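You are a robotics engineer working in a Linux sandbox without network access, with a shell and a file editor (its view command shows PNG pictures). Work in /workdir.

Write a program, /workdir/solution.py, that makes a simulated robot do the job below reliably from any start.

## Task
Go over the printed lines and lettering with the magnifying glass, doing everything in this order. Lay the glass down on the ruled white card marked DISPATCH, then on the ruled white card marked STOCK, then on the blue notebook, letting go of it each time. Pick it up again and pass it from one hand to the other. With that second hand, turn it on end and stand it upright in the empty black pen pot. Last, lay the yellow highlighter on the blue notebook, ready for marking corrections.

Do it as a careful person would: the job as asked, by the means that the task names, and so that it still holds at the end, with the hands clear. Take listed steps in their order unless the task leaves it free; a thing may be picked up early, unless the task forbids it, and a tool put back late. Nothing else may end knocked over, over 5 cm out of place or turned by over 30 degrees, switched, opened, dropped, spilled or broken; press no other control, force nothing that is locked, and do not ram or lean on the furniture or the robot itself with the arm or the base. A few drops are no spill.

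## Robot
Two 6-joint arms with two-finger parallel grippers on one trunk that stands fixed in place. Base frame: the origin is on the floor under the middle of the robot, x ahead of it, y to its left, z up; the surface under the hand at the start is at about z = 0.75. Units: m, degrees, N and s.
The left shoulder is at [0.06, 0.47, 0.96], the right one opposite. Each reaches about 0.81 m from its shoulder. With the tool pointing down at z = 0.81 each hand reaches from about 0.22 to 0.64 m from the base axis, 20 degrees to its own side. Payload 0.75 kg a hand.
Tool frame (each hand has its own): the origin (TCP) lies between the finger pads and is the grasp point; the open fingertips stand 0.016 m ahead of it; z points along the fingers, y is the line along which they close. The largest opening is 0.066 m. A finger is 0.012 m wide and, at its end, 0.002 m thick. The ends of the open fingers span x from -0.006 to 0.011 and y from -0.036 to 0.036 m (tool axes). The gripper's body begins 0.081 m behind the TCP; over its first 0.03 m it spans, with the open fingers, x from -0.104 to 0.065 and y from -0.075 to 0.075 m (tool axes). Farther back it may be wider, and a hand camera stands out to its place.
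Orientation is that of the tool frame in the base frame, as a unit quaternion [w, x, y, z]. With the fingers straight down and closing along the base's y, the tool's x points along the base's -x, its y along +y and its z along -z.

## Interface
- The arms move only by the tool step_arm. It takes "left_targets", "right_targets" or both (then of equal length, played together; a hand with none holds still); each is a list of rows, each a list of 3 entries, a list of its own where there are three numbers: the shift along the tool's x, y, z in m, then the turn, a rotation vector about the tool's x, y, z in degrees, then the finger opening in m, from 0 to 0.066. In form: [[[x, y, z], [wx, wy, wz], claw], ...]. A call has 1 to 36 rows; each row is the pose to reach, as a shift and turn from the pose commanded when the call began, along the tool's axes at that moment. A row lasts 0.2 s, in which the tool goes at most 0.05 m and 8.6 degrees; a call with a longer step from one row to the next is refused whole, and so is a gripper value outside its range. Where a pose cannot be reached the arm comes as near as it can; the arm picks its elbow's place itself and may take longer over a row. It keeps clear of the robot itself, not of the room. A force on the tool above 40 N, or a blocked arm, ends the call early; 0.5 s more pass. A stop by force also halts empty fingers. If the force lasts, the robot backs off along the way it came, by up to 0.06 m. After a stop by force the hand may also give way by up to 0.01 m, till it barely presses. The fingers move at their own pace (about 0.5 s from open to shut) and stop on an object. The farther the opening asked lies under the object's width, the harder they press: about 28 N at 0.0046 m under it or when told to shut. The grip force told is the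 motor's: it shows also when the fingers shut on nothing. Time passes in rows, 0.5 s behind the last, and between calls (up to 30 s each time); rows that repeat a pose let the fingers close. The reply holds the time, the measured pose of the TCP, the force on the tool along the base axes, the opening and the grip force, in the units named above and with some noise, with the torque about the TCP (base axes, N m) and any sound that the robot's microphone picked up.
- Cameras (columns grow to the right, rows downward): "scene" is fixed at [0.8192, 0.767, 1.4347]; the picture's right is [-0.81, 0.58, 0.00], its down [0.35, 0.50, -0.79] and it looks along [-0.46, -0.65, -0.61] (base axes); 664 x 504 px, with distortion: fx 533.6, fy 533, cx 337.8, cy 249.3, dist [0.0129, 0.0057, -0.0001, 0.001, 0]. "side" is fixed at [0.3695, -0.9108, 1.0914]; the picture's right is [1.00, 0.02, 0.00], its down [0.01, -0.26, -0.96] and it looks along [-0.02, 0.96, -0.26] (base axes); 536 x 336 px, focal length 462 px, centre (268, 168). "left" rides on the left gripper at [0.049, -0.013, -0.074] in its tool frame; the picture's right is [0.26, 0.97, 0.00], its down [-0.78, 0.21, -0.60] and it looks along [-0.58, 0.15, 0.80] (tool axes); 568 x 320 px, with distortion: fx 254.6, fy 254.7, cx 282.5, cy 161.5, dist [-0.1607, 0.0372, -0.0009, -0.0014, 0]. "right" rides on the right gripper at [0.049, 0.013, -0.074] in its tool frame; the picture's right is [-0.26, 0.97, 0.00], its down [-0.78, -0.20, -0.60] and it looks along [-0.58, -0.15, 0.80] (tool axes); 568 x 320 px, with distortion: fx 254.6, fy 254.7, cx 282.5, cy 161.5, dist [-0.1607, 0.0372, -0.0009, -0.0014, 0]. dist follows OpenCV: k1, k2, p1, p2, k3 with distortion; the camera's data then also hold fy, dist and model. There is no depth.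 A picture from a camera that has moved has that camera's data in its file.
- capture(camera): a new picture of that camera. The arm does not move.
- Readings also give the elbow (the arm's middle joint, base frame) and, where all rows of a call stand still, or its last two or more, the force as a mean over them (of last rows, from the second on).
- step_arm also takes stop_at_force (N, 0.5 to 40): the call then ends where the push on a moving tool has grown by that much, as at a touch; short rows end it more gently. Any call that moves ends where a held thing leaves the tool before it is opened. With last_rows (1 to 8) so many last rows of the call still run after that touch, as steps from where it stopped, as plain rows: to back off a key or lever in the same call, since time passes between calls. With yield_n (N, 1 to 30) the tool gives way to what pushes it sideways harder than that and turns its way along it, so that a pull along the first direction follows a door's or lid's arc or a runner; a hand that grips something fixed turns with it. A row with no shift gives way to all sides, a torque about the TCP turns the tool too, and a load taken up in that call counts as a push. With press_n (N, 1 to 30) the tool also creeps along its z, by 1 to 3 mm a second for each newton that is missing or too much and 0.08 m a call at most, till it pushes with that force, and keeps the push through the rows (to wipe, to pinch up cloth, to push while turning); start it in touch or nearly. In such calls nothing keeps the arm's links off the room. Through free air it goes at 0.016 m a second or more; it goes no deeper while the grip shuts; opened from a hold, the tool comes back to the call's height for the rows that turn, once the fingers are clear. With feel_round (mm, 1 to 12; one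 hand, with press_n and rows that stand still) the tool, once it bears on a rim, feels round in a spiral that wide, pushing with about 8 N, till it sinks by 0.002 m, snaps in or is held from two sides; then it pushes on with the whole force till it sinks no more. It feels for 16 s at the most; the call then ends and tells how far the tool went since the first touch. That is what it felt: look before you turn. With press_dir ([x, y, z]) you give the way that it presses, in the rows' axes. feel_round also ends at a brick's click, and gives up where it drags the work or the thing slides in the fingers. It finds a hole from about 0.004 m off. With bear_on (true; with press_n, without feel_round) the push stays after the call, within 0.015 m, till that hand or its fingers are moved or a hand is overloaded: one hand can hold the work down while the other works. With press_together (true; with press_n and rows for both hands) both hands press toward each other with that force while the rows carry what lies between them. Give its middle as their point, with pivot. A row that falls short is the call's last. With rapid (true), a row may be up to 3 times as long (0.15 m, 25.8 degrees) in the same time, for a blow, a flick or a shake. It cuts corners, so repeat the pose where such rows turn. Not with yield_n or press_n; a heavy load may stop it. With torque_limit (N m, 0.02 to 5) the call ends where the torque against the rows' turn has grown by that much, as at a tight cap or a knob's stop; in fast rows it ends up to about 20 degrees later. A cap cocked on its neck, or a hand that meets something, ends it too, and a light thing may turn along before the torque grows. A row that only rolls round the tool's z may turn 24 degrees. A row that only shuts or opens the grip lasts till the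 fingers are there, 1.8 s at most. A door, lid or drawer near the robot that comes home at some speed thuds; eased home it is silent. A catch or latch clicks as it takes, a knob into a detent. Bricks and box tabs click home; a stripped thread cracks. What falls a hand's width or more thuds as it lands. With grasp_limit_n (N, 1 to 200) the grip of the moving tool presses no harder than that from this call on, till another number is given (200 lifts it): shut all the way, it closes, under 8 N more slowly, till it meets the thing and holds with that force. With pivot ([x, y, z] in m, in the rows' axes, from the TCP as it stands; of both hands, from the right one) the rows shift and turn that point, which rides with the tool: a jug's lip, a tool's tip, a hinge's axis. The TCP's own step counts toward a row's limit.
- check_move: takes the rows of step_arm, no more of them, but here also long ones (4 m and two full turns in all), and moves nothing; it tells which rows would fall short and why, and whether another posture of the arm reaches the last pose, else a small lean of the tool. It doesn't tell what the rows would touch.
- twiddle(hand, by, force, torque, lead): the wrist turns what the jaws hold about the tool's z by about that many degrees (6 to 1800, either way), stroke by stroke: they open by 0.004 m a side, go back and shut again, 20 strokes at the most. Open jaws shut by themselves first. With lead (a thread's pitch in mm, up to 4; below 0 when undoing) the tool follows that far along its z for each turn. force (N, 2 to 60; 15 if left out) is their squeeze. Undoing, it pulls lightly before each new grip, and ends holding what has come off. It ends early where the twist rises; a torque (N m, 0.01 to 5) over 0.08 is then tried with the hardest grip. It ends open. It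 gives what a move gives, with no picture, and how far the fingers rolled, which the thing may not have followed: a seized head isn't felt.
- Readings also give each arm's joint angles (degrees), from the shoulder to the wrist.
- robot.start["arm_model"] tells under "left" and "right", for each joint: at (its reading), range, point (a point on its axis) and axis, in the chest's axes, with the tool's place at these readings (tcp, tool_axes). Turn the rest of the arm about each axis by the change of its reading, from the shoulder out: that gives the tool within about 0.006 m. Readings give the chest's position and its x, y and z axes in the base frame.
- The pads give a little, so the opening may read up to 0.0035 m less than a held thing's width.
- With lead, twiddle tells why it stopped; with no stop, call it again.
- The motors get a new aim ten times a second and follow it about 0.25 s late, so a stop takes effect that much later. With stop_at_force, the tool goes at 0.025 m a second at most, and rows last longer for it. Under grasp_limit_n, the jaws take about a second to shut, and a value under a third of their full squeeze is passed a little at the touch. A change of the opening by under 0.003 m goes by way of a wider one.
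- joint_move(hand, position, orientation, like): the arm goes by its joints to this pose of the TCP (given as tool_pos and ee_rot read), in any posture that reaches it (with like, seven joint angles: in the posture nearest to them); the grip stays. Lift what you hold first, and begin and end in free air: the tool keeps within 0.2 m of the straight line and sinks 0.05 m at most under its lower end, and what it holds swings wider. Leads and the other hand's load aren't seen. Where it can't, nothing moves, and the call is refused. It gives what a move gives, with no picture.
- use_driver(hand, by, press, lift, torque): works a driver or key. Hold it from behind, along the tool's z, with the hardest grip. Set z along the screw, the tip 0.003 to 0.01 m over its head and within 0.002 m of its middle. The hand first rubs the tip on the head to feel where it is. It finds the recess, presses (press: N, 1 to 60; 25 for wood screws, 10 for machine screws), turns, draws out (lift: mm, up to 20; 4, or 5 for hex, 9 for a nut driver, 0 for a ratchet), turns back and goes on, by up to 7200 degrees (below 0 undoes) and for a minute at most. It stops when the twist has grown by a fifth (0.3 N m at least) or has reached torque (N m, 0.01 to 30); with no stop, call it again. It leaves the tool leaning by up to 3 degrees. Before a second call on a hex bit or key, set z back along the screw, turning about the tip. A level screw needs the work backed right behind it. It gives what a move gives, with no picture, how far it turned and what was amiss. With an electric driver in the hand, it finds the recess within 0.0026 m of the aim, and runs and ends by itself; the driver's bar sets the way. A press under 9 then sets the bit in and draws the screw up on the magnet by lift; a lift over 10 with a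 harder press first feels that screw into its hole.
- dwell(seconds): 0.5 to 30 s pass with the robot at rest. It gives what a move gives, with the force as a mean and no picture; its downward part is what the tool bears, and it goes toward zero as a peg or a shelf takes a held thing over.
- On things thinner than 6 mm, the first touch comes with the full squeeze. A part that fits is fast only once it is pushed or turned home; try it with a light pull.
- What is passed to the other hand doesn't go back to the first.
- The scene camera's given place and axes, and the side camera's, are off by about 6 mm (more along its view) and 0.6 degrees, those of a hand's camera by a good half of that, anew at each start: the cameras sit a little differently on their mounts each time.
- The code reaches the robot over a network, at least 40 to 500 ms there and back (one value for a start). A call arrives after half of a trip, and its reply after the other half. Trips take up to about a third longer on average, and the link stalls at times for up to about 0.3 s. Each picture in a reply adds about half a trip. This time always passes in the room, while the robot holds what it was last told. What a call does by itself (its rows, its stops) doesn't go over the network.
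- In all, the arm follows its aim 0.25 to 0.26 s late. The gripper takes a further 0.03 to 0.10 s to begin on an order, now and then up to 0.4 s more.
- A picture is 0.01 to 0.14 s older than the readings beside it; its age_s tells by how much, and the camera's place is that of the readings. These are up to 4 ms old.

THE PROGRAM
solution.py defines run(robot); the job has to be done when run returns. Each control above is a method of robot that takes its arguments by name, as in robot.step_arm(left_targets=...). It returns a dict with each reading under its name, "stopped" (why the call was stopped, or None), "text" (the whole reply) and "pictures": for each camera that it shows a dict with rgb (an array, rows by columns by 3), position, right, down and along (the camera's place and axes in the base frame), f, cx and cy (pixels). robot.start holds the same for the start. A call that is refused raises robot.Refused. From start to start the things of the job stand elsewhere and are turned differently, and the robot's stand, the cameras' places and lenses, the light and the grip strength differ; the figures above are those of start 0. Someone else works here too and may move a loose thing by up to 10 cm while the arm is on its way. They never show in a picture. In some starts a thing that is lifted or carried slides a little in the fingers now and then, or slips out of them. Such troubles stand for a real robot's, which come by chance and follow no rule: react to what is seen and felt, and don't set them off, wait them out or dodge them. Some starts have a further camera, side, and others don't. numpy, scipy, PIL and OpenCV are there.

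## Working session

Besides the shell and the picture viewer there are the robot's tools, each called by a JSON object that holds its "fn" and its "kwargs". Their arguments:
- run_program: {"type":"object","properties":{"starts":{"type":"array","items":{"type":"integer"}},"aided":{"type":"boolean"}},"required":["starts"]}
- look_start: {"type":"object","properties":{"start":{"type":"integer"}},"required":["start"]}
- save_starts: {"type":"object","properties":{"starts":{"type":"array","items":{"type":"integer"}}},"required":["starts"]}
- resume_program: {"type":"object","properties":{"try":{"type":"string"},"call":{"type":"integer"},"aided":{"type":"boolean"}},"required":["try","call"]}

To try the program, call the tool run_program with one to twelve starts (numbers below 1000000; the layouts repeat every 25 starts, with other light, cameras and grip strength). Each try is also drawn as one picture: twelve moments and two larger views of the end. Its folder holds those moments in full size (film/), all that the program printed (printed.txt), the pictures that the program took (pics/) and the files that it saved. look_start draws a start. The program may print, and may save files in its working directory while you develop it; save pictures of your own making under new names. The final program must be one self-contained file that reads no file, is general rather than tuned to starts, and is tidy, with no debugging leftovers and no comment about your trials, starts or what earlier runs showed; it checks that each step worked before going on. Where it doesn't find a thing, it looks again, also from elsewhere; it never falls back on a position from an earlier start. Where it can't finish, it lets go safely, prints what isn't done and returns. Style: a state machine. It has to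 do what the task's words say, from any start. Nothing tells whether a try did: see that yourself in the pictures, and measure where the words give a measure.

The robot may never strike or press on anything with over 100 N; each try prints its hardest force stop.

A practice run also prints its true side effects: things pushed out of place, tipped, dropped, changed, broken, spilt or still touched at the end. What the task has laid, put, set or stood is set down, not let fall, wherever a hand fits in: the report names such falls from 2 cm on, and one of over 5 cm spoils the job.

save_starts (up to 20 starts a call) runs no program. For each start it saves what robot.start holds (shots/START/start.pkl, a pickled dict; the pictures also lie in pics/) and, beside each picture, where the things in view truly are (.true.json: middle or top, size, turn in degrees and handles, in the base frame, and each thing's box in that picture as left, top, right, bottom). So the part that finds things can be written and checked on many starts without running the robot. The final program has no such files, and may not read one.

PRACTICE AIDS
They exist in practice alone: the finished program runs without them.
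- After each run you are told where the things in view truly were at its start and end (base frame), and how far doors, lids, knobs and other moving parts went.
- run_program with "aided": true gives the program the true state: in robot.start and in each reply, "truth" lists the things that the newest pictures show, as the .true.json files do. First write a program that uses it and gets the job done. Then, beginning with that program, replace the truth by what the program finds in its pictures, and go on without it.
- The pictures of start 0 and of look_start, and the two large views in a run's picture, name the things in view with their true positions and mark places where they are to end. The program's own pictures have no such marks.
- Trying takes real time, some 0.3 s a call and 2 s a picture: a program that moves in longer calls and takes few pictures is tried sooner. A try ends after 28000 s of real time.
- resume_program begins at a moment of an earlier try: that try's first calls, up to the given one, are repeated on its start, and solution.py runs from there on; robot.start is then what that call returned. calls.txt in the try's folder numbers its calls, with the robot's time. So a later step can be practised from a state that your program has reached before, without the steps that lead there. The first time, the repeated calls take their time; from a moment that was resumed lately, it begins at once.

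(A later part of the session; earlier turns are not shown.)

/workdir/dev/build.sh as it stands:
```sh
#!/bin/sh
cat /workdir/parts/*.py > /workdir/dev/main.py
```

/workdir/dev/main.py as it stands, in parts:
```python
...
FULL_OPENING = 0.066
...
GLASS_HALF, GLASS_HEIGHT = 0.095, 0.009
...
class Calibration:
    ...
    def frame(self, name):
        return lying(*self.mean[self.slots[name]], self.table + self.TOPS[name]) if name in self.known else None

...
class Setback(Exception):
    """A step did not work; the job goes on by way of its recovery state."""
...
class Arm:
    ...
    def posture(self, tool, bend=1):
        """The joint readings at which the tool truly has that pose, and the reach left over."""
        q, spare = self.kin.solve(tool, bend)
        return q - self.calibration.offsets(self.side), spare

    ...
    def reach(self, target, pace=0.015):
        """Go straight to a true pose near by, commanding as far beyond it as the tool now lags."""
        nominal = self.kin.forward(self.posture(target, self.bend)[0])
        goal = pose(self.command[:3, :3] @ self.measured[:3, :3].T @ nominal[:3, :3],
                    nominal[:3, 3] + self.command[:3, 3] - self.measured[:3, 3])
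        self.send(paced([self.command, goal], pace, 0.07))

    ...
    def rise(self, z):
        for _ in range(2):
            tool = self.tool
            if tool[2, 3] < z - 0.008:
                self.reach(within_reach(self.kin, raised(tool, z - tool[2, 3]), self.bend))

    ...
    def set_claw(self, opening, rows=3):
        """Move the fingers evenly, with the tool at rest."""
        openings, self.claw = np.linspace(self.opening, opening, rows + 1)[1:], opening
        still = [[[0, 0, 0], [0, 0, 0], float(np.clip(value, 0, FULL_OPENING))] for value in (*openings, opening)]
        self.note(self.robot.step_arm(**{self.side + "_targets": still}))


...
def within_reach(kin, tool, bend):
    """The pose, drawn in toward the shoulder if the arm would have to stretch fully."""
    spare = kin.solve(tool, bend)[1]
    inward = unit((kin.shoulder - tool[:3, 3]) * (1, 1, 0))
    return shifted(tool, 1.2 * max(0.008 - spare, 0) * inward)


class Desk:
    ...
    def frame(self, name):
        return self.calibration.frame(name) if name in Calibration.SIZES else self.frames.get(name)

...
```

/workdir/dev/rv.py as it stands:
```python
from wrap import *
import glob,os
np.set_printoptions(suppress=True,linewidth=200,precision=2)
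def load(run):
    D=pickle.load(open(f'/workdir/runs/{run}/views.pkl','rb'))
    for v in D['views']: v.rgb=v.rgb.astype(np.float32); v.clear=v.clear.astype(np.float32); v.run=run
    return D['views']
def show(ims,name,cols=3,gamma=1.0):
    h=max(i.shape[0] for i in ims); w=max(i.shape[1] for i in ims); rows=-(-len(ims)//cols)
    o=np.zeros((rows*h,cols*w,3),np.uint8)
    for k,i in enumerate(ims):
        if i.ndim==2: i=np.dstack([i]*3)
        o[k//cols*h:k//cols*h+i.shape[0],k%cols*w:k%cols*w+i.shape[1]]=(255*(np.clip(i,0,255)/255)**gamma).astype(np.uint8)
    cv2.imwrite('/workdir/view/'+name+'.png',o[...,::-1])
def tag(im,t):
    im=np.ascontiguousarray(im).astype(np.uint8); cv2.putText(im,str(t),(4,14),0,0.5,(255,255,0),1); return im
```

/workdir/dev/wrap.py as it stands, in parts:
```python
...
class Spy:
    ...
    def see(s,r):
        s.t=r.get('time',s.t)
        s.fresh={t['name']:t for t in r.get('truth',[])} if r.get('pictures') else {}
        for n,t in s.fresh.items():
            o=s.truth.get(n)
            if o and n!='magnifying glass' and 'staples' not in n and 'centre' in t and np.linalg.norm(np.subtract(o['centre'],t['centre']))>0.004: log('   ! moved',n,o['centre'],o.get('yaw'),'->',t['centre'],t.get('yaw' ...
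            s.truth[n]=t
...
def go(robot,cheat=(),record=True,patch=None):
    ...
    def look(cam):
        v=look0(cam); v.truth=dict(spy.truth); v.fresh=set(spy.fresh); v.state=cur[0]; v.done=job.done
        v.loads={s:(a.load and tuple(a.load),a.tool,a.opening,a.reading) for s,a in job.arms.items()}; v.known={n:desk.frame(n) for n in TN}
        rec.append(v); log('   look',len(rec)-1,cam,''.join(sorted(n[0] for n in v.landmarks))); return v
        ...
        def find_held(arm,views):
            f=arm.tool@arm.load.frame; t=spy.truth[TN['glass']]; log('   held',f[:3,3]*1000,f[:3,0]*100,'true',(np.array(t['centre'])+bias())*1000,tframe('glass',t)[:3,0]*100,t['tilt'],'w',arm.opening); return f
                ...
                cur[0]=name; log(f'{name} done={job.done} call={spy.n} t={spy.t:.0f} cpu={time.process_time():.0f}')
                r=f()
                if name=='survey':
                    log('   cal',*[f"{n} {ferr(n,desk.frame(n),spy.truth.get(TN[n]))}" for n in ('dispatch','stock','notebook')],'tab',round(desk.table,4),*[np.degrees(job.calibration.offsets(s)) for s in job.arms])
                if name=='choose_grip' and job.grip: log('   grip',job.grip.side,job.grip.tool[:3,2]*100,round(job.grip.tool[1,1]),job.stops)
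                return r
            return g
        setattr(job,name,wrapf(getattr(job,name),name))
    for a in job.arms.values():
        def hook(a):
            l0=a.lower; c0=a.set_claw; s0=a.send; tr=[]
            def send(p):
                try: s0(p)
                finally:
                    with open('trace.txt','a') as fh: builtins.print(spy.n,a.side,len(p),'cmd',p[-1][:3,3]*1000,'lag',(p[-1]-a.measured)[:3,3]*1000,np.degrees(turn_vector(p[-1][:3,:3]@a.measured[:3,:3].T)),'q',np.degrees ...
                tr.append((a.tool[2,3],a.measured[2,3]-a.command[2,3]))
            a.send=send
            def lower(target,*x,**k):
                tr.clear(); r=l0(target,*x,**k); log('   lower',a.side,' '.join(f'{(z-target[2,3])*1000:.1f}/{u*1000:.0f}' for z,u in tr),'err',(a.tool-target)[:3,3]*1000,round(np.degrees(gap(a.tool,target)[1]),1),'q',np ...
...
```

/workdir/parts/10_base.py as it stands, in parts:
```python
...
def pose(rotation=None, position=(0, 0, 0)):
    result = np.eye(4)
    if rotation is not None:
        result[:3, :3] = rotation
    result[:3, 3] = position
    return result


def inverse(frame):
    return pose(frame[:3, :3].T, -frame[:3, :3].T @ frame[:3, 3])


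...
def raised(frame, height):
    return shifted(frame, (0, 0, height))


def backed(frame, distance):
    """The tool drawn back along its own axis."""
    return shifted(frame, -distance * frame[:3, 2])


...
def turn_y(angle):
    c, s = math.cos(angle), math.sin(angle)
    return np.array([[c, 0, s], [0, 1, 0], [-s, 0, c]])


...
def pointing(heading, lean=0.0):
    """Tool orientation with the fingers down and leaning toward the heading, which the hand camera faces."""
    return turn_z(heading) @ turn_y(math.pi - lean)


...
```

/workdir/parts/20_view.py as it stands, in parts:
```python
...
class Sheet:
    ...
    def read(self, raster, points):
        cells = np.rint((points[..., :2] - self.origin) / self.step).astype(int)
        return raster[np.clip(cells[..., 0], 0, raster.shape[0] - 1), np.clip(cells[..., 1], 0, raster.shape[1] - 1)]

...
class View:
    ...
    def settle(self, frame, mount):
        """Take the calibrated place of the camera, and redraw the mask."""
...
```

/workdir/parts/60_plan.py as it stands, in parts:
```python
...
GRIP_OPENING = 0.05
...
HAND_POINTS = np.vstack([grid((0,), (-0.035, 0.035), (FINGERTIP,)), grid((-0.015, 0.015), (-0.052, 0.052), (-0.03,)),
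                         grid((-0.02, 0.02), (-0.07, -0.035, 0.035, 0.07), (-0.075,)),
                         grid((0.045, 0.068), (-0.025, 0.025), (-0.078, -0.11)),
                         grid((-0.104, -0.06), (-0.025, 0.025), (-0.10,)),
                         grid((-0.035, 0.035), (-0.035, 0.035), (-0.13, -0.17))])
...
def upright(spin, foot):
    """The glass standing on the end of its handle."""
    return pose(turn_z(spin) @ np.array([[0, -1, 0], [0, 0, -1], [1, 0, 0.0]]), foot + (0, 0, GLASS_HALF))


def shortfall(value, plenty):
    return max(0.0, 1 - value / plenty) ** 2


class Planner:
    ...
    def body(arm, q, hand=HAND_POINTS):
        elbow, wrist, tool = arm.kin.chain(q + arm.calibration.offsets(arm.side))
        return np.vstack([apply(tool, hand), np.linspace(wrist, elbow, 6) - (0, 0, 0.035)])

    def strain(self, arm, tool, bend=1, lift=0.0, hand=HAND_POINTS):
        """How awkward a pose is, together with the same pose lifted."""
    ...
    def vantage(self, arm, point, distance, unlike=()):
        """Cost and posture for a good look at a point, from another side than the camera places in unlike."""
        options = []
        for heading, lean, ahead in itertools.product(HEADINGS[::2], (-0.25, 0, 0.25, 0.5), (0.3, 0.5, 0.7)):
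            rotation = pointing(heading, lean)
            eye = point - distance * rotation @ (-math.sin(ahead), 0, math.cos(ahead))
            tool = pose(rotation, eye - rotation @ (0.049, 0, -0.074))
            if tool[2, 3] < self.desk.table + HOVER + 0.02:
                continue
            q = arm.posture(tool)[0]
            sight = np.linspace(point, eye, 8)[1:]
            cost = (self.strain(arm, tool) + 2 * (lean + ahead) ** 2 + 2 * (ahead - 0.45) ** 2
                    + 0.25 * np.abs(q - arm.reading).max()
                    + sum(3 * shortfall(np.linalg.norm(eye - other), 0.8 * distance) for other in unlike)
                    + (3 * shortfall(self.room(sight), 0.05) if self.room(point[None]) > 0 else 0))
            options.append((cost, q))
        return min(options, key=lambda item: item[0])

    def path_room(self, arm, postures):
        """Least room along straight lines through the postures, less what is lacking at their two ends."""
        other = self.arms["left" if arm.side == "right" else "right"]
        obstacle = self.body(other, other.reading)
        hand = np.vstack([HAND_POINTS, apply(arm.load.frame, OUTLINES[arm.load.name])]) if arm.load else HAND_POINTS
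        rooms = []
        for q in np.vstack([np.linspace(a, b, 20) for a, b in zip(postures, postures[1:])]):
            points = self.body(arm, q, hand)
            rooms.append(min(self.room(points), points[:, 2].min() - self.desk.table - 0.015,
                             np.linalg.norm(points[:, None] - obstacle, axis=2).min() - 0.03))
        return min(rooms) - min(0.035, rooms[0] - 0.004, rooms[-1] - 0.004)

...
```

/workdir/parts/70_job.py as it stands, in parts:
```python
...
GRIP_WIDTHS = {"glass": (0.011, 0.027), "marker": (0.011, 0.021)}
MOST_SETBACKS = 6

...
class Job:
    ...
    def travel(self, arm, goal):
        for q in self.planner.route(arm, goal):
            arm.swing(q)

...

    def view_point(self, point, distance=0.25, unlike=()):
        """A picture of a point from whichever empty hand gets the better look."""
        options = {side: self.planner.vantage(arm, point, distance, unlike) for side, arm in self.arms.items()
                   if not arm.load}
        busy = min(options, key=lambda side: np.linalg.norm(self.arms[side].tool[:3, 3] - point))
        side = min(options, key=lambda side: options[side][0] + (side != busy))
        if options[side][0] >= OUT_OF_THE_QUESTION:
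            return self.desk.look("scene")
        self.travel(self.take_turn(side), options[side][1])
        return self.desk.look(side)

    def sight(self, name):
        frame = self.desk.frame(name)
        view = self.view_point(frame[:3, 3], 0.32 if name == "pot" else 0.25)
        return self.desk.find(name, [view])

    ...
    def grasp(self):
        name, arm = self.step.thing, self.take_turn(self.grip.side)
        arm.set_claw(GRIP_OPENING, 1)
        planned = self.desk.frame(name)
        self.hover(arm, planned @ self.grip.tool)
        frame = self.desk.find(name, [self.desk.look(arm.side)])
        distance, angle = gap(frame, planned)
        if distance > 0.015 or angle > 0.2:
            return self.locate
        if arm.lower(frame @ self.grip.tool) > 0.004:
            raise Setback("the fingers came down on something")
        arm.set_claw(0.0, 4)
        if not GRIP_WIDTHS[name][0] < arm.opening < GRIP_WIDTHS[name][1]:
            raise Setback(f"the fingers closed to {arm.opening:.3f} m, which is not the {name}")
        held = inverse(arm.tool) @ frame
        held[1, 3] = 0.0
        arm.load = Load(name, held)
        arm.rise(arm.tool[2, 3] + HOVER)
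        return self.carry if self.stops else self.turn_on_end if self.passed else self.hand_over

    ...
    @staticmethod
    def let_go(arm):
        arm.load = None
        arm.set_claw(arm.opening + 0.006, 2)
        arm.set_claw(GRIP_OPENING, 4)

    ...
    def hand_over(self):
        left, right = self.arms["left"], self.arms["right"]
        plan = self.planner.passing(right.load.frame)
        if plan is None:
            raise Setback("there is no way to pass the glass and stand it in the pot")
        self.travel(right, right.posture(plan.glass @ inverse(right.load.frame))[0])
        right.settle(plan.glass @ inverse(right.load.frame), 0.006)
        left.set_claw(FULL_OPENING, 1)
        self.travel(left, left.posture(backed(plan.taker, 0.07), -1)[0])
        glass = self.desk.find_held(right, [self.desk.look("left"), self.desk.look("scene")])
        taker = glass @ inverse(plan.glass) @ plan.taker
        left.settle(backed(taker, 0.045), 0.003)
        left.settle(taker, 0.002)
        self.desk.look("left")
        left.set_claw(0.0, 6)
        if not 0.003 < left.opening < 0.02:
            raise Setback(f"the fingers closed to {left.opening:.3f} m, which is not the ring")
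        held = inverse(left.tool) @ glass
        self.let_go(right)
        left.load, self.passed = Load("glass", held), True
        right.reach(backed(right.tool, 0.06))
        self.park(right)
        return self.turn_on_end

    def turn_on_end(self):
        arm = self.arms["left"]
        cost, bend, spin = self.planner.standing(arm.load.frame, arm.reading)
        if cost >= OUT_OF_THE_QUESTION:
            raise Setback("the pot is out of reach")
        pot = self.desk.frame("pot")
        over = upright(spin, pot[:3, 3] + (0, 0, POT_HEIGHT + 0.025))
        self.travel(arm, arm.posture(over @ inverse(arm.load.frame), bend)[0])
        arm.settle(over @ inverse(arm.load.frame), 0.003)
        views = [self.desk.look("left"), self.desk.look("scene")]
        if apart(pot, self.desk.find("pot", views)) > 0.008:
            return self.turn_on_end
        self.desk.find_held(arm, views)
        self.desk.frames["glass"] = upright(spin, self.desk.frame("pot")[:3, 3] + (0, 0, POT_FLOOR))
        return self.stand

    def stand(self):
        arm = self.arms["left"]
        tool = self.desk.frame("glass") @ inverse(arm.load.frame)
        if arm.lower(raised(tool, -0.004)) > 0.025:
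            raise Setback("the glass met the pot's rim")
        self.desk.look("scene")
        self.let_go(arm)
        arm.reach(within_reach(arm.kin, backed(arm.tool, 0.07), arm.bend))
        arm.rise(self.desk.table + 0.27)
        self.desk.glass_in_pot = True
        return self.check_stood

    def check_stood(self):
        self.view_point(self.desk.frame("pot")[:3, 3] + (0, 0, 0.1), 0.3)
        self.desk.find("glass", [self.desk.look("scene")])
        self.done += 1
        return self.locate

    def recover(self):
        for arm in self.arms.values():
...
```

View /workdir/view/a.png

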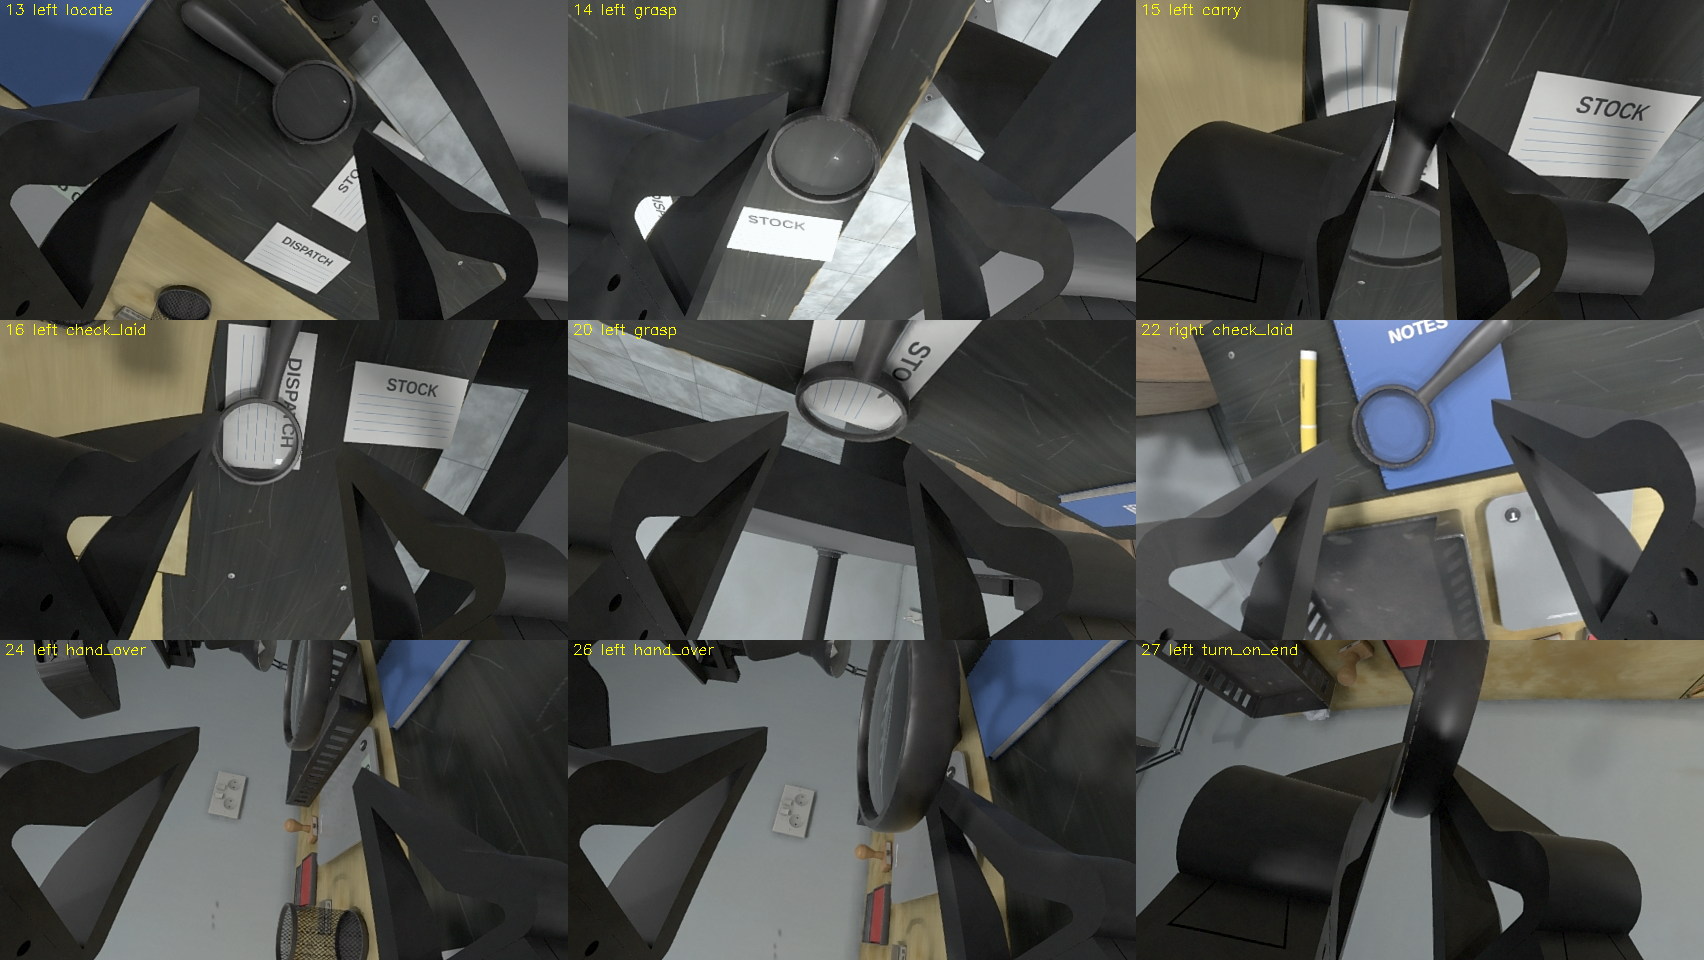

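```bash
cd /workdir; python3 - <<'EOF'
p='parts/70_job.py'; s=open(p).read()
s=s.replace('''            raise Setback("the fingers came down on something")
''','''            raise Setback("the fingers came down on something")
        self.desk.look(arm.side)
''')
s=s.replace('''        right.settle(plan.glass @ inverse(right.load.frame), 0.006)
''','''        right.settle(plan.glass @ inverse(right.load.frame), 0.006)
        self.desk.find_held(right, [self.desk.look("right")])
''')
s=s.replace('''        views = [self.desk.look("left"), self.desk.look("scene")]
''','''        right = self.arms["right"]
        self.travel(right, self.planner.outlook(right, pot[:3, 3] + (0, 0, 0.12)))
        views = [self.desk.look("right"), self.desk.look("scene")]
''')
a=s.index('    def stand('); b=s.index('    def check_stood')
s=s[:a]+'''    def stand(self):
        """Lower the handle into the pot, and lean the glass on the rim close by, so that it stays nearly upright."""
        arm, glass = self.arms["left"], self.desk.frame("glass")
        if arm.lower(raised(glass, 0.012) @ inverse(arm.load.frame)) > 0.015:
            raise Setback("the glass met the pot's rim")
        self.desk.find_held(arm, [self.desk.look("right"), self.desk.look("scene")])
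        leaning = [glass @ pose(turn_y(-side * POT_LEAN), (-GLASS_HALF, 0, side * POT_ASIDE))
                   @ pose(position=(GLASS_HALF, 0, 0)) @ inverse(arm.load.frame) for side in (1, -1)]
        tool = min(leaning, key=lambda tool: self.planner.strain(arm, tool, arm.bend, 0.0, HAND_POINTS[6:]))
        arm.settle(raised(tool, 0.012))
        arm.lower(raised(tool, -0.01))
        self.desk.find_held(arm, [self.desk.look("scene")])
        self.let_go(arm, FULL_OPENING)
        arm.reach(within_reach(arm.kin, backed(arm.tool, 0.07), arm.bend))
        arm.rise(self.desk.table + 0.27)
        self.desk.glass_in_pot = True
        return self.check_stood

'''+s[b:]
s=s.replace("def let_go(arm):","def let_go(arm, opening=GRIP_OPENING):").replace("        arm.set_claw(GRIP_OPENING, 4)","        arm.set_claw(opening, 4)")
s=s.replace("MOST_SETBACKS = 6","POT_ASIDE, POT_LEAN = 0.017, 0.13\nMOST_SETBACKS = 6")
s=s.replace("distance=0.25, unlike","distance=0.27, unlike").replace('0.32 if name == "pot" else 0.25','0.32 if name == "pot" else 0.27')
open(p,'w').write(s)
p='parts/60_plan.py'; s=open(p).read()
s=s.replace("(-0.25, 0, 0.25, 0.5), (0.3, 0.5, 0.7))","(-0.4, -0.2, 0, 0.2, 0.45), (0.48, 0.62))").replace(" + 2 * (ahead - 0.45) ** 2","")
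s=s.replace('''    def path_room''','''    def outlook(self, arm, point):
        """A posture from which to watch a point, as near to it as the other arm allows."""
        other = self.arms["left" if arm.side == "right" else "right"]
        obstacle = self.body(other, other.reading)
        options = []
        for x, y, lean in itertools.product((0.34, 0.42, 0.50), (-0.22, -0.14, -0.06, 0.02, 0.10), (0.3, 0.55)):
            heading = math.atan2(point[1] - y, point[0] - x)
            tool = pose(pointing(heading, lean), (x, y, self.desk.table + 0.22))
            q = arm.posture(tool)[0]
            room = np.linalg.norm(self.body(arm, q)[:, None] - obstacle, axis=2).min()
            distance = math.hypot(point[0] - x, point[1] - y)
            options.append((self.strain(arm, tool) + 50 * shortfall(room, 0.16) + 5 * abs(distance - 0.25)
                            + abs(math.atan2(distance + 0.08, 0.17) - lean - 0.55), q))
        return min(options, key=lambda item: item[0])[1]

    def path_room''')
open(p,'w').write(s)
p='dev/wrap.py'; s=open(p).read()
s=s.replace("    for a in job.arms.values():\n","    for a in job.arms.values():\n",1)
s=s.replace("and 'staples' not in n and","and 'staples' not in n and not (n=='highlighter' and max(t['centre'][2],o['centre'][2])>0.79) and")
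open(p,'w').write(s)
EOF
sh dev/build.sh
```

```text
(no output)
```

{"fn": "run_program", "kwargs": {"starts": [1,5,7,9,14,18], "aided": true}}

```text
start 1: the program ran to its end; ended at 505 s after 270 calls; force stops 0; side effects: none; picture: runs/011_start1/film.png
truly, at the start (base frame, m): magnifying glass middle [0.379, 0.069, 0.759], turned 157.0 degrees; dispatch card middle [0.611, 0.241, 0.75], turned -4.0 degrees; index card middle [0.353, 0.302, 0.75], turned 174.0 degrees; notebook middle [0.422, -0.148, 0.756], turned 90.0 degrees; pen pot middle [0.604, 0.383, 0.799], turned -23.0 degrees; highlighter middle [0.323, -0.314, 0.758], turned 61.0 degrees; letter scale tare button middle [0.579, -0.07, 0.769], slid to -0.0 (shut 0.0, open 0.002); letter scale middle [0.665, -0.015, 0.759], turned -90.0 degrees
truly, at the end (base frame, m): magnifying glass middle [0.602, 0.357, 0.842], turned -61.0 degrees; dispatch card middle [0.61, 0.241, 0.75], turned -4.0 degrees; index card middle [0.353, 0.307, 0.75], turned 178.0 degrees; notebook middle [0.419, -0.149, 0.756], turned 90.0 degrees; pen pot middle [0.604, 0.383, 0.799], turned -23.0 degrees; highlighter middle [0.417, -0.146, 0.771], turned 15.0 degrees
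truly, parts that move: letter scale tare button slides from 0 (shut) to 2 (open) mm: -0 at the start, -0 to -0 on the way, -0 at the end
Setback: the glass slipped out of the left hand
Setback: the glass slipped out of the left hand
Setback: the left arm did not get there: it fell short
The job is done.

start 5: the program ran to its end; ended at 444 s after 242 calls; force stops 1, the hardest at 40 N; side effects: none; picture: runs/011_start5/film.png
truly, at the start (base frame, m): magnifying glass middle [0.312, 0.074, 0.759], turned -132.0 degrees; dispatch card middle [0.54, 0.229, 0.75], turned 5.0 degrees; index card middle [0.296, 0.298, 0.75], turned 158.0 degrees; notebook middle [0.305, -0.161, 0.756], turned -88.0 degrees; pen pot middle [0.452, 0.353, 0.799], turned -113.0 degrees; highlighter middle [0.289, -0.33, 0.758], turned 38.0 degrees; letter scale tare button middle [0.479, -0.07, 0.769], slid to -0.0 (shut 0.0, open 0.002); letter scale middle [0.565, -0.015, 0.759], turned -90.0 degrees
truly, at the end (base frame, m): magnifying glass middle [0.405, 0.33, 0.842], turned -86.0 degrees; dispatch card middle [0.526, 0.235, 0.75], turned 5.0 degrees; index card middle [0.299, 0.299, 0.75], turned 158.0 degrees; notebook middle [0.301, -0.161, 0.756], turned -88.0 degrees; pen pot middle [0.414, 0.353, 0.799], turned -108.0 degrees; highlighter middle [0.304, -0.166, 0.771], turned 15.0 degrees; letter tray middle [0.635, -0.25, 0.782], turned -90.0 degrees
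truly, parts that move: letter scale tare button slides from 0 (shut) to 2 (open) mm: -0 at the start, -0 to -0 on the way, -0 at the end
Setback: the left arm did not get there: stopped in row 3 (left hand): the force on the tool passed its limit at 40 N (the readings are from after the stop); the commanded pose is now the measured one
The job is done.

start 7: the program ran to its end; ended at 384 s after 210 calls; force stops 0; side effects: none; picture: runs/011_start7/film.png
truly, at the start (base frame, m): magnifying glass middle [0.314, 0.091, 0.759], turned -2.0 degrees; dispatch card middle [0.534, 0.174, 0.75], turned -98.0 degrees; index card middle [0.438, 0.296, 0.75], turned 94.0 degrees; notebook middle [0.359, -0.157, 0.756], turned 89.0 degrees; pen pot middle [0.599, 0.43, 0.799], turned 126.0 degrees; highlighter middle [0.347, -0.3, 0.758], turned 47.0 degrees; letter scale tare button middle [0.529, -0.07, 0.769], slid to -0.0 (shut 0.0, open 0.002); letter scale middle [0.615, -0.015, 0.759], turned -90.0 degrees
truly, at the end (base frame, m): magnifying glass middle [0.597, 0.399, 0.848], turned -106.0 degrees; dispatch card middle [0.535, 0.173, 0.75], turned -99.0 degrees; index card middle [0.435, 0.296, 0.75], turned 94.0 degrees; notebook middle [0.359, -0.156, 0.756], turned 89.0 degrees; pen pot middle [0.599, 0.43, 0.799], turned 126.0 degrees; highlighter middle [0.364, -0.152, 0.771], turned 14.0 degrees
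truly, parts that move: letter scale tare button slides from 0 (shut) to 2 (open) mm: -0 at the start, -0 to -0 on the way, -0 at the end
The job is done.

start 9: the program ran to its end; ended at 57 s after 28 calls; force stops 0; side effects: none; picture: runs/011_start9/film.png
truly, at the start (base frame, m): magnifying glass middle [0.342, 0.046, 0.759], turned 1.0 degrees; dispatch card middle [0.608, 0.189, 0.75], turned -123.0 degrees; index card middle [0.343, 0.328, 0.75], turned 42.0 degrees; notebook middle [0.312, -0.095, 0.756], turned -89.0 degrees; pen pot middle [0.49, 0.389, 0.799], turned -118.0 degrees; highlighter middle [0.295, -0.31, 0.758], turned -33.0 degrees; letter scale tare button middle [0.529, -0.07, 0.769], slid to -0.0 (shut 0.0, open 0.002); letter scale middle [0.615, -0.015, 0.759], turned -90.0 degrees
truly, at the end (base frame, m): magnifying glass middle [0.342, 0.046, 0.759], turned 1.0 degrees; dispatch card middle [0.608, 0.189, 0.75], turned -123.0 degrees; index card middle [0.343, 0.328, 0.75], turned 42.0 degrees; notebook middle [0.312, -0.095, 0.756], turned -89.0 degrees; pen pot middle [0.49, 0.389, 0.799], turned -118.0 degrees; highlighter middle [0.295, -0.31, 0.758], turned -33.0 degrees; letter scale tare button middle [0.529, -0.07, 0.769], slid to -0.0 (shut 0.0, open 0.002); letter scale middle [0.615, -0.015, 0.759], turned -90.0 degrees; strip of staples middle [0.697, 0.174, 0.753], turned -90.0 degrees; strip of staples middle [0.702, 0.147, 0.753], turned -90.0 degrees; open staple box middle [0.705, 0.16, 0.755], turned -90.0 degrees; strip of staples middle [0.711, 0.174, 0.753], turned -90.0 degrees; rubber stamp middle [0.785, -0.035, 0.789], turned -78.0 degrees
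truly, parts that move: letter scale tare button slides from 0 (shut) to 2 (open) mm: -0 at the start, -0 to -0 on the way, -0 at the end
CRASH

start 14: the program ran to its end; ended at 318 s after 231 calls; force stops 0; side effects: magnifier is still touched; picture: runs/011_start14/film.png
truly, at the start (base frame, m): magnifying glass middle [0.311, 0.113, 0.759], turned 62.0 degrees; dispatch card middle [0.467, 0.175, 0.75], turned -32.0 degrees; index card middle [0.319, 0.321, 0.75], turned -179.0 degrees; notebook middle [0.34, -0.12, 0.756], turned -90.0 degrees; pen pot middle [0.481, 0.404, 0.799], turned -73.0 degrees; highlighter middle [0.287, -0.258, 0.758], turned -15.0 degrees; letter scale tare button middle [0.479, -0.07, 0.769], slid to -0.0 (shut 0.0, open 0.002); letter scale middle [0.565, -0.015, 0.759], turned -90.0 degrees
truly, at the end (base frame, m): magnifying glass middle [0.36, -0.042, 0.908], turned 91.0 degrees; dispatch card middle [0.468, 0.176, 0.75], turned -31.0 degrees; index card middle [0.314, 0.32, 0.75], turned 179.0 degrees; notebook middle [0.339, -0.119, 0.756], turned -90.0 degrees; pen pot middle [0.481, 0.404, 0.799], turned -73.0 degrees; highlighter middle [0.287, -0.258, 0.758], turned -15.0 degrees; letter scale tare button middle [0.479, -0.07, 0.769], slid to -0.0 (shut 0.0, open 0.002); letter scale middle [0.565, -0.015, 0.759], turned -90.0 degrees; strip of staples middle [0.652, 0.147, 0.753], turned -90.0 degrees; strip of staples middle [0.647, 0.174, 0.753], turned -90.0 degrees; open staple box middle [0.655, 0.16, 0.755], turned -90.0 degrees; strip of staples middle [0.661, 0.174, 0.753], turned -90.0 degrees; letter tray middle [0.635, -0.25, 0.782], turned -90.0 degrees; rubber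 stamp middle [0.735, -0.035, 0.789], turned -78.0 degrees; ink pad middle [0.785, 0.08, 0.758], turned -90.0 degrees
truly, parts that move: letter scale tare button slides from 0 (shut) to 2 (open) mm: -0 at the start, -0 to -0 on the way, -0 at the end
Setback: the fingers closed to 0.000 m, which is not the ring
Setback: the fingers closed to 0.000 m, which is not the ring
Setback: the fingers closed to 0.000 m, which is not the ring
Setback: the fingers closed to 0.000 m, which is not the ring
Setback: the fingers closed to 0.000 m, which is not the ring
Setback: the fingers closed to 0.000 m, which is not the ring
Setback: the fingers closed to 0.000 m, which is not the ring

start 18: the program ran to its end; ended at 325 s after 219 calls; force stops 0; side effects: none; picture: runs/011_start18/film.png
truly, at the start (base frame, m): magnifying glass middle [0.431, 0.172, 0.759], turned -131.0 degrees; dispatch card middle [0.653, 0.155, 0.75], turned 22.0 degrees; index card middle [0.458, 0.282, 0.75], turned -172.0 degrees; notebook middle [0.44, -0.12, 0.756], turned -90.0 degrees; pen pot middle [0.738, 0.313, 0.799], turned 50.0 degrees; highlighter middle [0.327, -0.261, 0.758], turned 2.0 degrees; letter scale tare button middle [0.579, -0.07, 0.769], slid to -0.0 (shut 0.0, open 0.002); letter scale middle [0.665, -0.015, 0.759], turned -90.0 degrees
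truly, at the end (base frame, m): magnifying glass middle [0.724, 0.291, 0.842], turned -159.0 degrees; dispatch card middle [0.653, 0.155, 0.75], turned 22.0 degrees; index card middle [0.458, 0.282, 0.75], turned -172.0 degrees; notebook middle [0.44, -0.12, 0.756], turned -90.0 degrees; pen pot middle [0.738, 0.313, 0.799], turned 50.0 degrees; highlighter middle [0.435, -0.122, 0.771], turned 1.0 degrees
truly, parts that move: letter scale tare button slides from 0 (shut) to 2 (open) mm: -0 at the start, -0 to -0 on the way, -0 at the end
The job is done.
```

```bash
cd /workdir/runs; for d in 011_*; do echo == $d; grep " cal \|held\|PRINT\|moved\|stop:\|text:\|Error\|true glass.*0.9[0-9]*\] \[" $d/log.txt | cut -c1-170; done
```

```text
== 011_start1
   cal dispatch [-2.9 -3.1  1.6 -0.9] stock [-0.9 -0.3  1.6 -0.2] notebook [ 4.4  3.   7.8 -0.8] tab 0.7513 [ 1.1  0.1 -0.3 -2.2  0.3 -1.6] [-0.3 -0.2 -0.1  0.3  1.6 -0.4
   stop: 101 stopped in row 5 (left hand): the held thing left the tool; the commanded pose is now the measured one
PRINT Setback: the glass slipped out of the left hand
   ! moved index card [0.355, 0.299, 0.75] 173.0 -> [0.354, 0.303, 0.75] 175.0
   stop: 124 stopped in row 5 (left hand): the held thing left the tool; the commanded pose is now the measured one
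PRINT Setback: the glass slipped out of the left hand
   held [362.3 -37.1 926.3] [ -0.6 100.    0.4] true [366.1 -40.7 926.6] [  0. 100.   0.] 0 w 0.0186
   text: 185 w 9 (row 9: the arm can't take that pose from this posture; short by 0.025 m and 6.0 degrees) right_tool_pos: [0.3653, -0.0527, 0.9344] right_ee_rot: [-0.019
PRINT Setback: the left arm did not get there: it fell short
   held [358.6 -40.9 917.1] [ -0.1 100.   -0.5] true [363.1 -43.7 915.6] [  0. 100.   0.] 2 w 0.0186
   held [358.9 -40.9 917.2] [ -0.2 100.   -0.5] true [362.1 -44.7 913.6] [  0. 100.   0.] 2 w 0.0186
   held [602.2 381.9 968.4] [  0.1  -0.3 100. ] true [601.1 383.3 963.6] [ 4.2 -4.2 99.8] 92 w 0.0124
   held [601.2 381.5 859.5] [  0.9  -0.2 100. ] true [599.1 383.3 852.6] [ 4.2 -6.2 99.7] 92 w 0.0124
   held [595.9 352.5 854.8] [ -4.2 -12.7  99.1] true [595.1 355.3 849.6] [  0.  -18.8  98.2] 100 w 0.0123
   true glass [0.602, 0.357, 0.842] -61.0 103 [0.739, 0.945] [ 18.6 -37.2  90.9]
PRINT The job is done.
== 011_start14
   cal dispatch [ 1.6 -2.9  1.6  0. ] stock [ 3.5 -1.5  1.6 -0.7] notebook [ 0.8 -5.4  7.8 -0.4] tab 0.7513 [ 1.5 -0.2  0.2 -2.8 -1.4  1. ] [ 0.7  0.4 -0.5 -3.4  1.2  1.1
   ! moved index card [0.319, 0.321, 0.75] -179.0 -> [0.314, 0.32, 0.75] 179.0
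   held [358.9 -41.  915.2] [ -0.7 100.   -0.9] true [362.6 -43.2 906.6] [ -2.1  94.8 -31.6] 19 w 0.0188
   held [358.9 -41.  915.1] [ -0.7 100.   -0.9] true [363.6 -42.2 907.6] [  0.   94.2 -33.5] 20 w 0.0188
PRINT Setback: the fingers closed to 0.000 m, which is not the ring
   held [359.3 -40.3 915.4] [ -0.7 100.   -1.1] true [362.6 -44.2 903.6] [  0.   90.7 -42.2] 26 w 0.0188
   held [359.3 -40.3 915.4] [ -0.7 100.   -1.1] true [361.6 -44.2 901.6] [ -2.1  89.8 -43.9] 26 w 0.0188
PRINT Setback: the fingers closed to 0.000 m, which is not the ring
   held [361.4 -37.9 918.3] [ -0.3 100.    0.5] true [364.6 -41.2 905.6] [ -2.1  89.8 -43.9] 26 w 0.0188
   held [361.4 -37.9 918.3] [ -0.3 100.    0.5] true [364.6 -42.2 906.6] [  0.   88.6 -46.4] 28 w 0.0188
PRINT Setback: the fingers closed to 0.000 m, which is not the ring
   held [359.8 -39.5 917.8] [ -0.3 100.    0.1] true [362.6 -44.2 903.6] [ -2.1  87.7 -48. ] 30 w 0.0188
   held [359.8 -39.5 917.8] [ -0.3 100.    0.1] true [361.6 -45.2 901.6] [ -2.1  86.3 -50.5] 30 w 0.0188
PRINT Setback: the fingers closed to 0.000 m, which is not the ring
   held [359.5 -40.5 915.4] [  0.2 100.   -1.2] true [362.6 -45.2 901.6] [ -2.1  85.4 -52. ] 32 w 0.0188
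   held [359.5 -40.5 915.4] [  0.1 100.   -1.2] true [363.6 -44.2 903.6] [  0.   85.4 -52.1] 32 w 0.0188
PRINT Setback: the fingers closed to 0.000 m, which is not the ring
   held [360.3 -40.5 916.9] [  0.2 100.   -0.8] true [363.6 -46.2 902.6] [  0.   84.8 -53. ] 33 w 0.0188
   held [360.3 -40.5 916.8] [  0.2 100.   -0.8] true [362.6 -47.2 900.6] [  0.   83.8 -54.5] 33 w 0.0188
PRINT Setback: the fingers closed to 0.000 m, which is not the ring
   held [359.9 -40.  919.9] [ -0.1 100.   -0.3] true [362.6 -45.2 905.6] [  0.   83.8 -54.5] 34 w 0.0188
   held [359.9 -40.  919.9] [ -0.1 100.   -0.3] true [362.6 -44.2 907.6] [  0.   83.8 -54.5] 34 w 0.0188
PRINT Setback: the fingers closed to 0.000 m, which is not the ring
== 011_start18
   cal dispatch [ 2.5 -7.7  3.1 -1. ] stock [ 4.7 -4.5  3.1 -0.9] notebook [-1.1 -8.   9.3 -0.9] tab 0.7528 [ 1.1  0.  -0.2 -1.1 -1.8  1.1] [-1.2  0.4 -0.7  1.   2.9  2.7
   held [360.3 -39.4 922.1] [49.8 86.7 -0.3] true [362.6 -46.1 922.1] [50.  86.6  0. ] 1 w 0.0183
   held [360.  -39.1 921.4] [49.8 86.7 -0.3] true [362.6 -45.1 925.1] [50.  86.6  0. ] 1 w 0.0183
   held [741.8 307.2 971.9] [ -0.5   0.6 100. ] true [740.6 308.9 972.1] [  2.1   0.  100. ] 90 w 0.0123
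   held [740.8 306.9 862. ] [  0.  -0. 100.] true [740.6 309.9 856.1] [  0.   -2.1 100. ] 91 w 0.0123
   held [740.3 276.6 856.2] [  0.4 -12.4  99.2] true [742.6 281.9 851.1] [ -4.2 -14.7  98.8] 99 w 0.0123
   true glass [0.724, 0.291, 0.842] -159.0 98 [0.738, 0.945] [-39.1 -16.5  90.6]
PRINT The job is done.
== 011_start5
   cal dispatch [ 0.5 -0.1 -0.9  0.8] stock [ 1.6 -1.2 -0.9 -0.3] notebook [ 3.3 -3.5  5.3 -0.3] tab 0.7488 [-1.2  0.1 -0.1  3.5  0.2  0.9] [-0.4 -0.2 -0.2  1.6 -0.2 -2.1
   ! moved dispatch card [0.54, 0.229, 0.75] 5.0 -> [0.529, 0.234, 0.75] 5.0
   held [359.6 -40.6 916.3] [ -0.3 100.   -0.7] true [359.1 -43.7 913.1] [  0.   99.5 -10.4] 6 w 0.0184
   held [359.6 -40.7 916.5] [ -0.4 100.   -0.7] true [358.1 -42.7 914.1] [ -2.1  99.4 -10.6] 7 w 0.0184
   ! moved pen pot [0.452, 0.353, 0.799] -113.0 -> [0.413, 0.353, 0.799] -108.0
   held [413.3 352.6 967.4] [  0.2  -0.2 100. ] true [418.1 349.3 957.1] [ -2.1   0.  100. ] 91 w 0.012
   held [414.7 353.7 860.8] [ -0.5   0.1 100. ] true [419.1 350.3 849.1] [ -2.1   0.  100. ] 91 w 0.012
   stop: 179 stopped in row 3 (left hand): the force on the tool passed its limit at 40 N (the readings are from after the stop); the commanded pose is now the mea
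PRINT Setback: the left arm did not get there: stopped in row 3 (left hand): the force on the tool passed its limit at 40 N (the readings are from after the stop); the co
   held [414.8 351.7 968.1] [  0.    0.4 100. ] true [416.1 352.3 959.1] [ 6.2 -4.2 99.7] 91 w 0.0119
   held [415.3 352.3 860.7] [  0.1  -0.1 100. ] true [414.1 353.3 850.1] [ 4.2 -4.2 99.8] 91 w 0.0119
   held [398.8 326.7 854.7] [ -7.2 -10.9  99.1] true [400.1 330.3 847.1] [ -6.3 -16.7  98.4] 100 w 0.0124
   true glass [0.405, 0.33, 0.842] -86.0 100 [0.738, 0.945] [  2.1 -41.4  91. ]
PRINT The job is done.
== 011_start7
   cal dispatch [-3.2  4.6  0.1 -0.1] stock [-3.8  4.   0.1  0.5] notebook [-0.4  5.4  6.3  0.3] tab 0.7498 [-0.1  0.4 -0.1 -1.1  1.3 -0.2] [-0.2  0.1  0.   1.8 -0.5  1.7
   held [360.1 -39.5 916.7] [25.7 96.6 -0.4] true [357.5 -35.7 917.1] [24.2 97.   0. ] 1 w 0.0191
   held [360.1 -39.4 916.8] [25.7 96.6 -0.3] true [358.5 -34.7 917.1] [24.2 97.   0. ] 2 w 0.0191
   held [595.4 433.8 967.1] [ -0.1   0.1 100. ] true [593.5 432.3 974.1] [-4.2 -2.1 99.9] 91 w 0.0124
   held [595.9 434.8 861.7] [  0.1  -0.1 100. ] true [594.5 434.3 866.1] [ -2.1  -2.1 100. ] 91 w 0.0124
   held [596.5 404.4 841.4] [ -0.7 -13.   99.2] true [595.5 403.3 848.1] [ -2.1 -16.8  98.6] 98 w 0.0124
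   true glass [0.597, 0.399, 0.848] -106.0 99 [0.751, 0.945] [ -4.2 -16.8  98.5]
PRINT The job is done.
== 011_start9
TypeError: 'NoneType' object is not subscriptable
```

```bash
cd /workdir/runs; grep -v "look\|^choose\|^locate" 011_start1/log.txt | sed -n '24,52p' | cut -c1-170; head -14 011_start9/log.txt | tr '\n' ';'; echo; grep joint_move -B1 004_start0/calls.txt | sed -n '1,14p' | tr '\n' ';'; cd ../dev; python3 - <<'EOF'
from rv import *
V=load('011_start9')
show([tag(v.rgb if v.camera!='scene' else cv2.resize(v.rgb,(421,320)),f'{i} {v.camera} {v.landmarks}') for i,v in enumerate(V) if i in (1,6,7,8,9,10,11,12,5)],'a',3,0.8)
EOF
```

```text
lay done=1 call=74 t=161 cpu=26
   lower left 49.0/-5 38.6/1 21.4/-1 5.1/-1 -0.2/-1 err [-0.9 -0.2 -0.2] 0.3 q [  21   29  111   12   50 -148]
   claw left 0.0192 -> 0.0246
check_laid done=1 call=83 t=177 cpu=26
   true glass [0.365, 0.305, 0.759] -166.0 1 [0.75, 0.769] 
   grip left [ 58.8   0.  -80.9] 1 ['notebook']
grasp done=2 call=85 t=179 cpu=27
   true glass [0.365, 0.305, 0.759] -166.0 1 [0.75, 0.769] 
   lower left 51.5/-3 36.5/-2 22.0/-0 5.7/-0 1.3/1 1.0/2 0.9/3 0.9/4 0.9/5 1.1/-1 err [-1.3 -0.6  1.1] 0.7 q [  16   43   91   20   79 -157]
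   claw left 0.0499 -> 0.0191
   stop: 101 stopped in row 5 (left hand): the held thing left the tool; the commanded pose is now the measured one
PRINT Setback: the glass slipped out of the left hand
recover done=2 call=101 t=206 cpu=29
   ! moved index card [0.355, 0.299, 0.75] 173.0 -> [0.354, 0.303, 0.75] 175.0
   true glass [0.367, 0.313, 0.759] -167.0 1 [0.75, 0.769] 
   grip left [ 58.8   0.  -80.9] 1 ['notebook']
grasp done=2 call=108 t=217 cpu=31
   true glass [0.367, 0.313, 0.759] -167.0 1 [0.75, 0.769] 
   lower left 52.4/-2 36.7/-1 21.6/-0 5.2/-1 1.3/0 1.1/1 1.1/3 1.2/4 1.0/5 1.1/-2 err [ 0.4 -0.7  1.1] 0.2 q [  15   43   91   19   79 -158]
   claw left 0.0493 -> 0.019
   stop: 124 stopped in row 5 (left hand): the held thing left the tool; the commanded pose is now the measured one
PRINT Setback: the glass slipped out of the left hand
recover done=2 call=124 t=244 cpu=33
   true glass [0.369, 0.314, 0.759] -167.0 1 [0.75, 0.769] 
   grip left [ 58.8   0.  -80.9] 1 ['notebook']
grasp done=2 call=131 t=254 cpu=34
   true glass [0.369, 0.314, 0.759] -167.0 1 [0.75, 0.769] 
   lower left 51.9/-2 36.2/-2 22.0/-0 5.8/-0 1.3/1 1.0/2 0.9/3 0.9/4 0.8/5 err [-0.5  0.1  0.8] 0.6 q [  15   43   91   19   79 -158]
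   claw left 0.0491 -> 0.019
survey done=0 call=0 t=0 cpu=1;   look 0 scene dn;   look 1 right dn;   look 2 right n;   look 3 right dn;   look 4 right n;   look 5 right n;   look 6 left d;   look 7 left n;   look 8 left dn;   look 9 left dn;   look 10 left d;   look 11 left ;   look 12 scene dn;
1 2.2 s joint_move;2 3.5 s joint_move;
```

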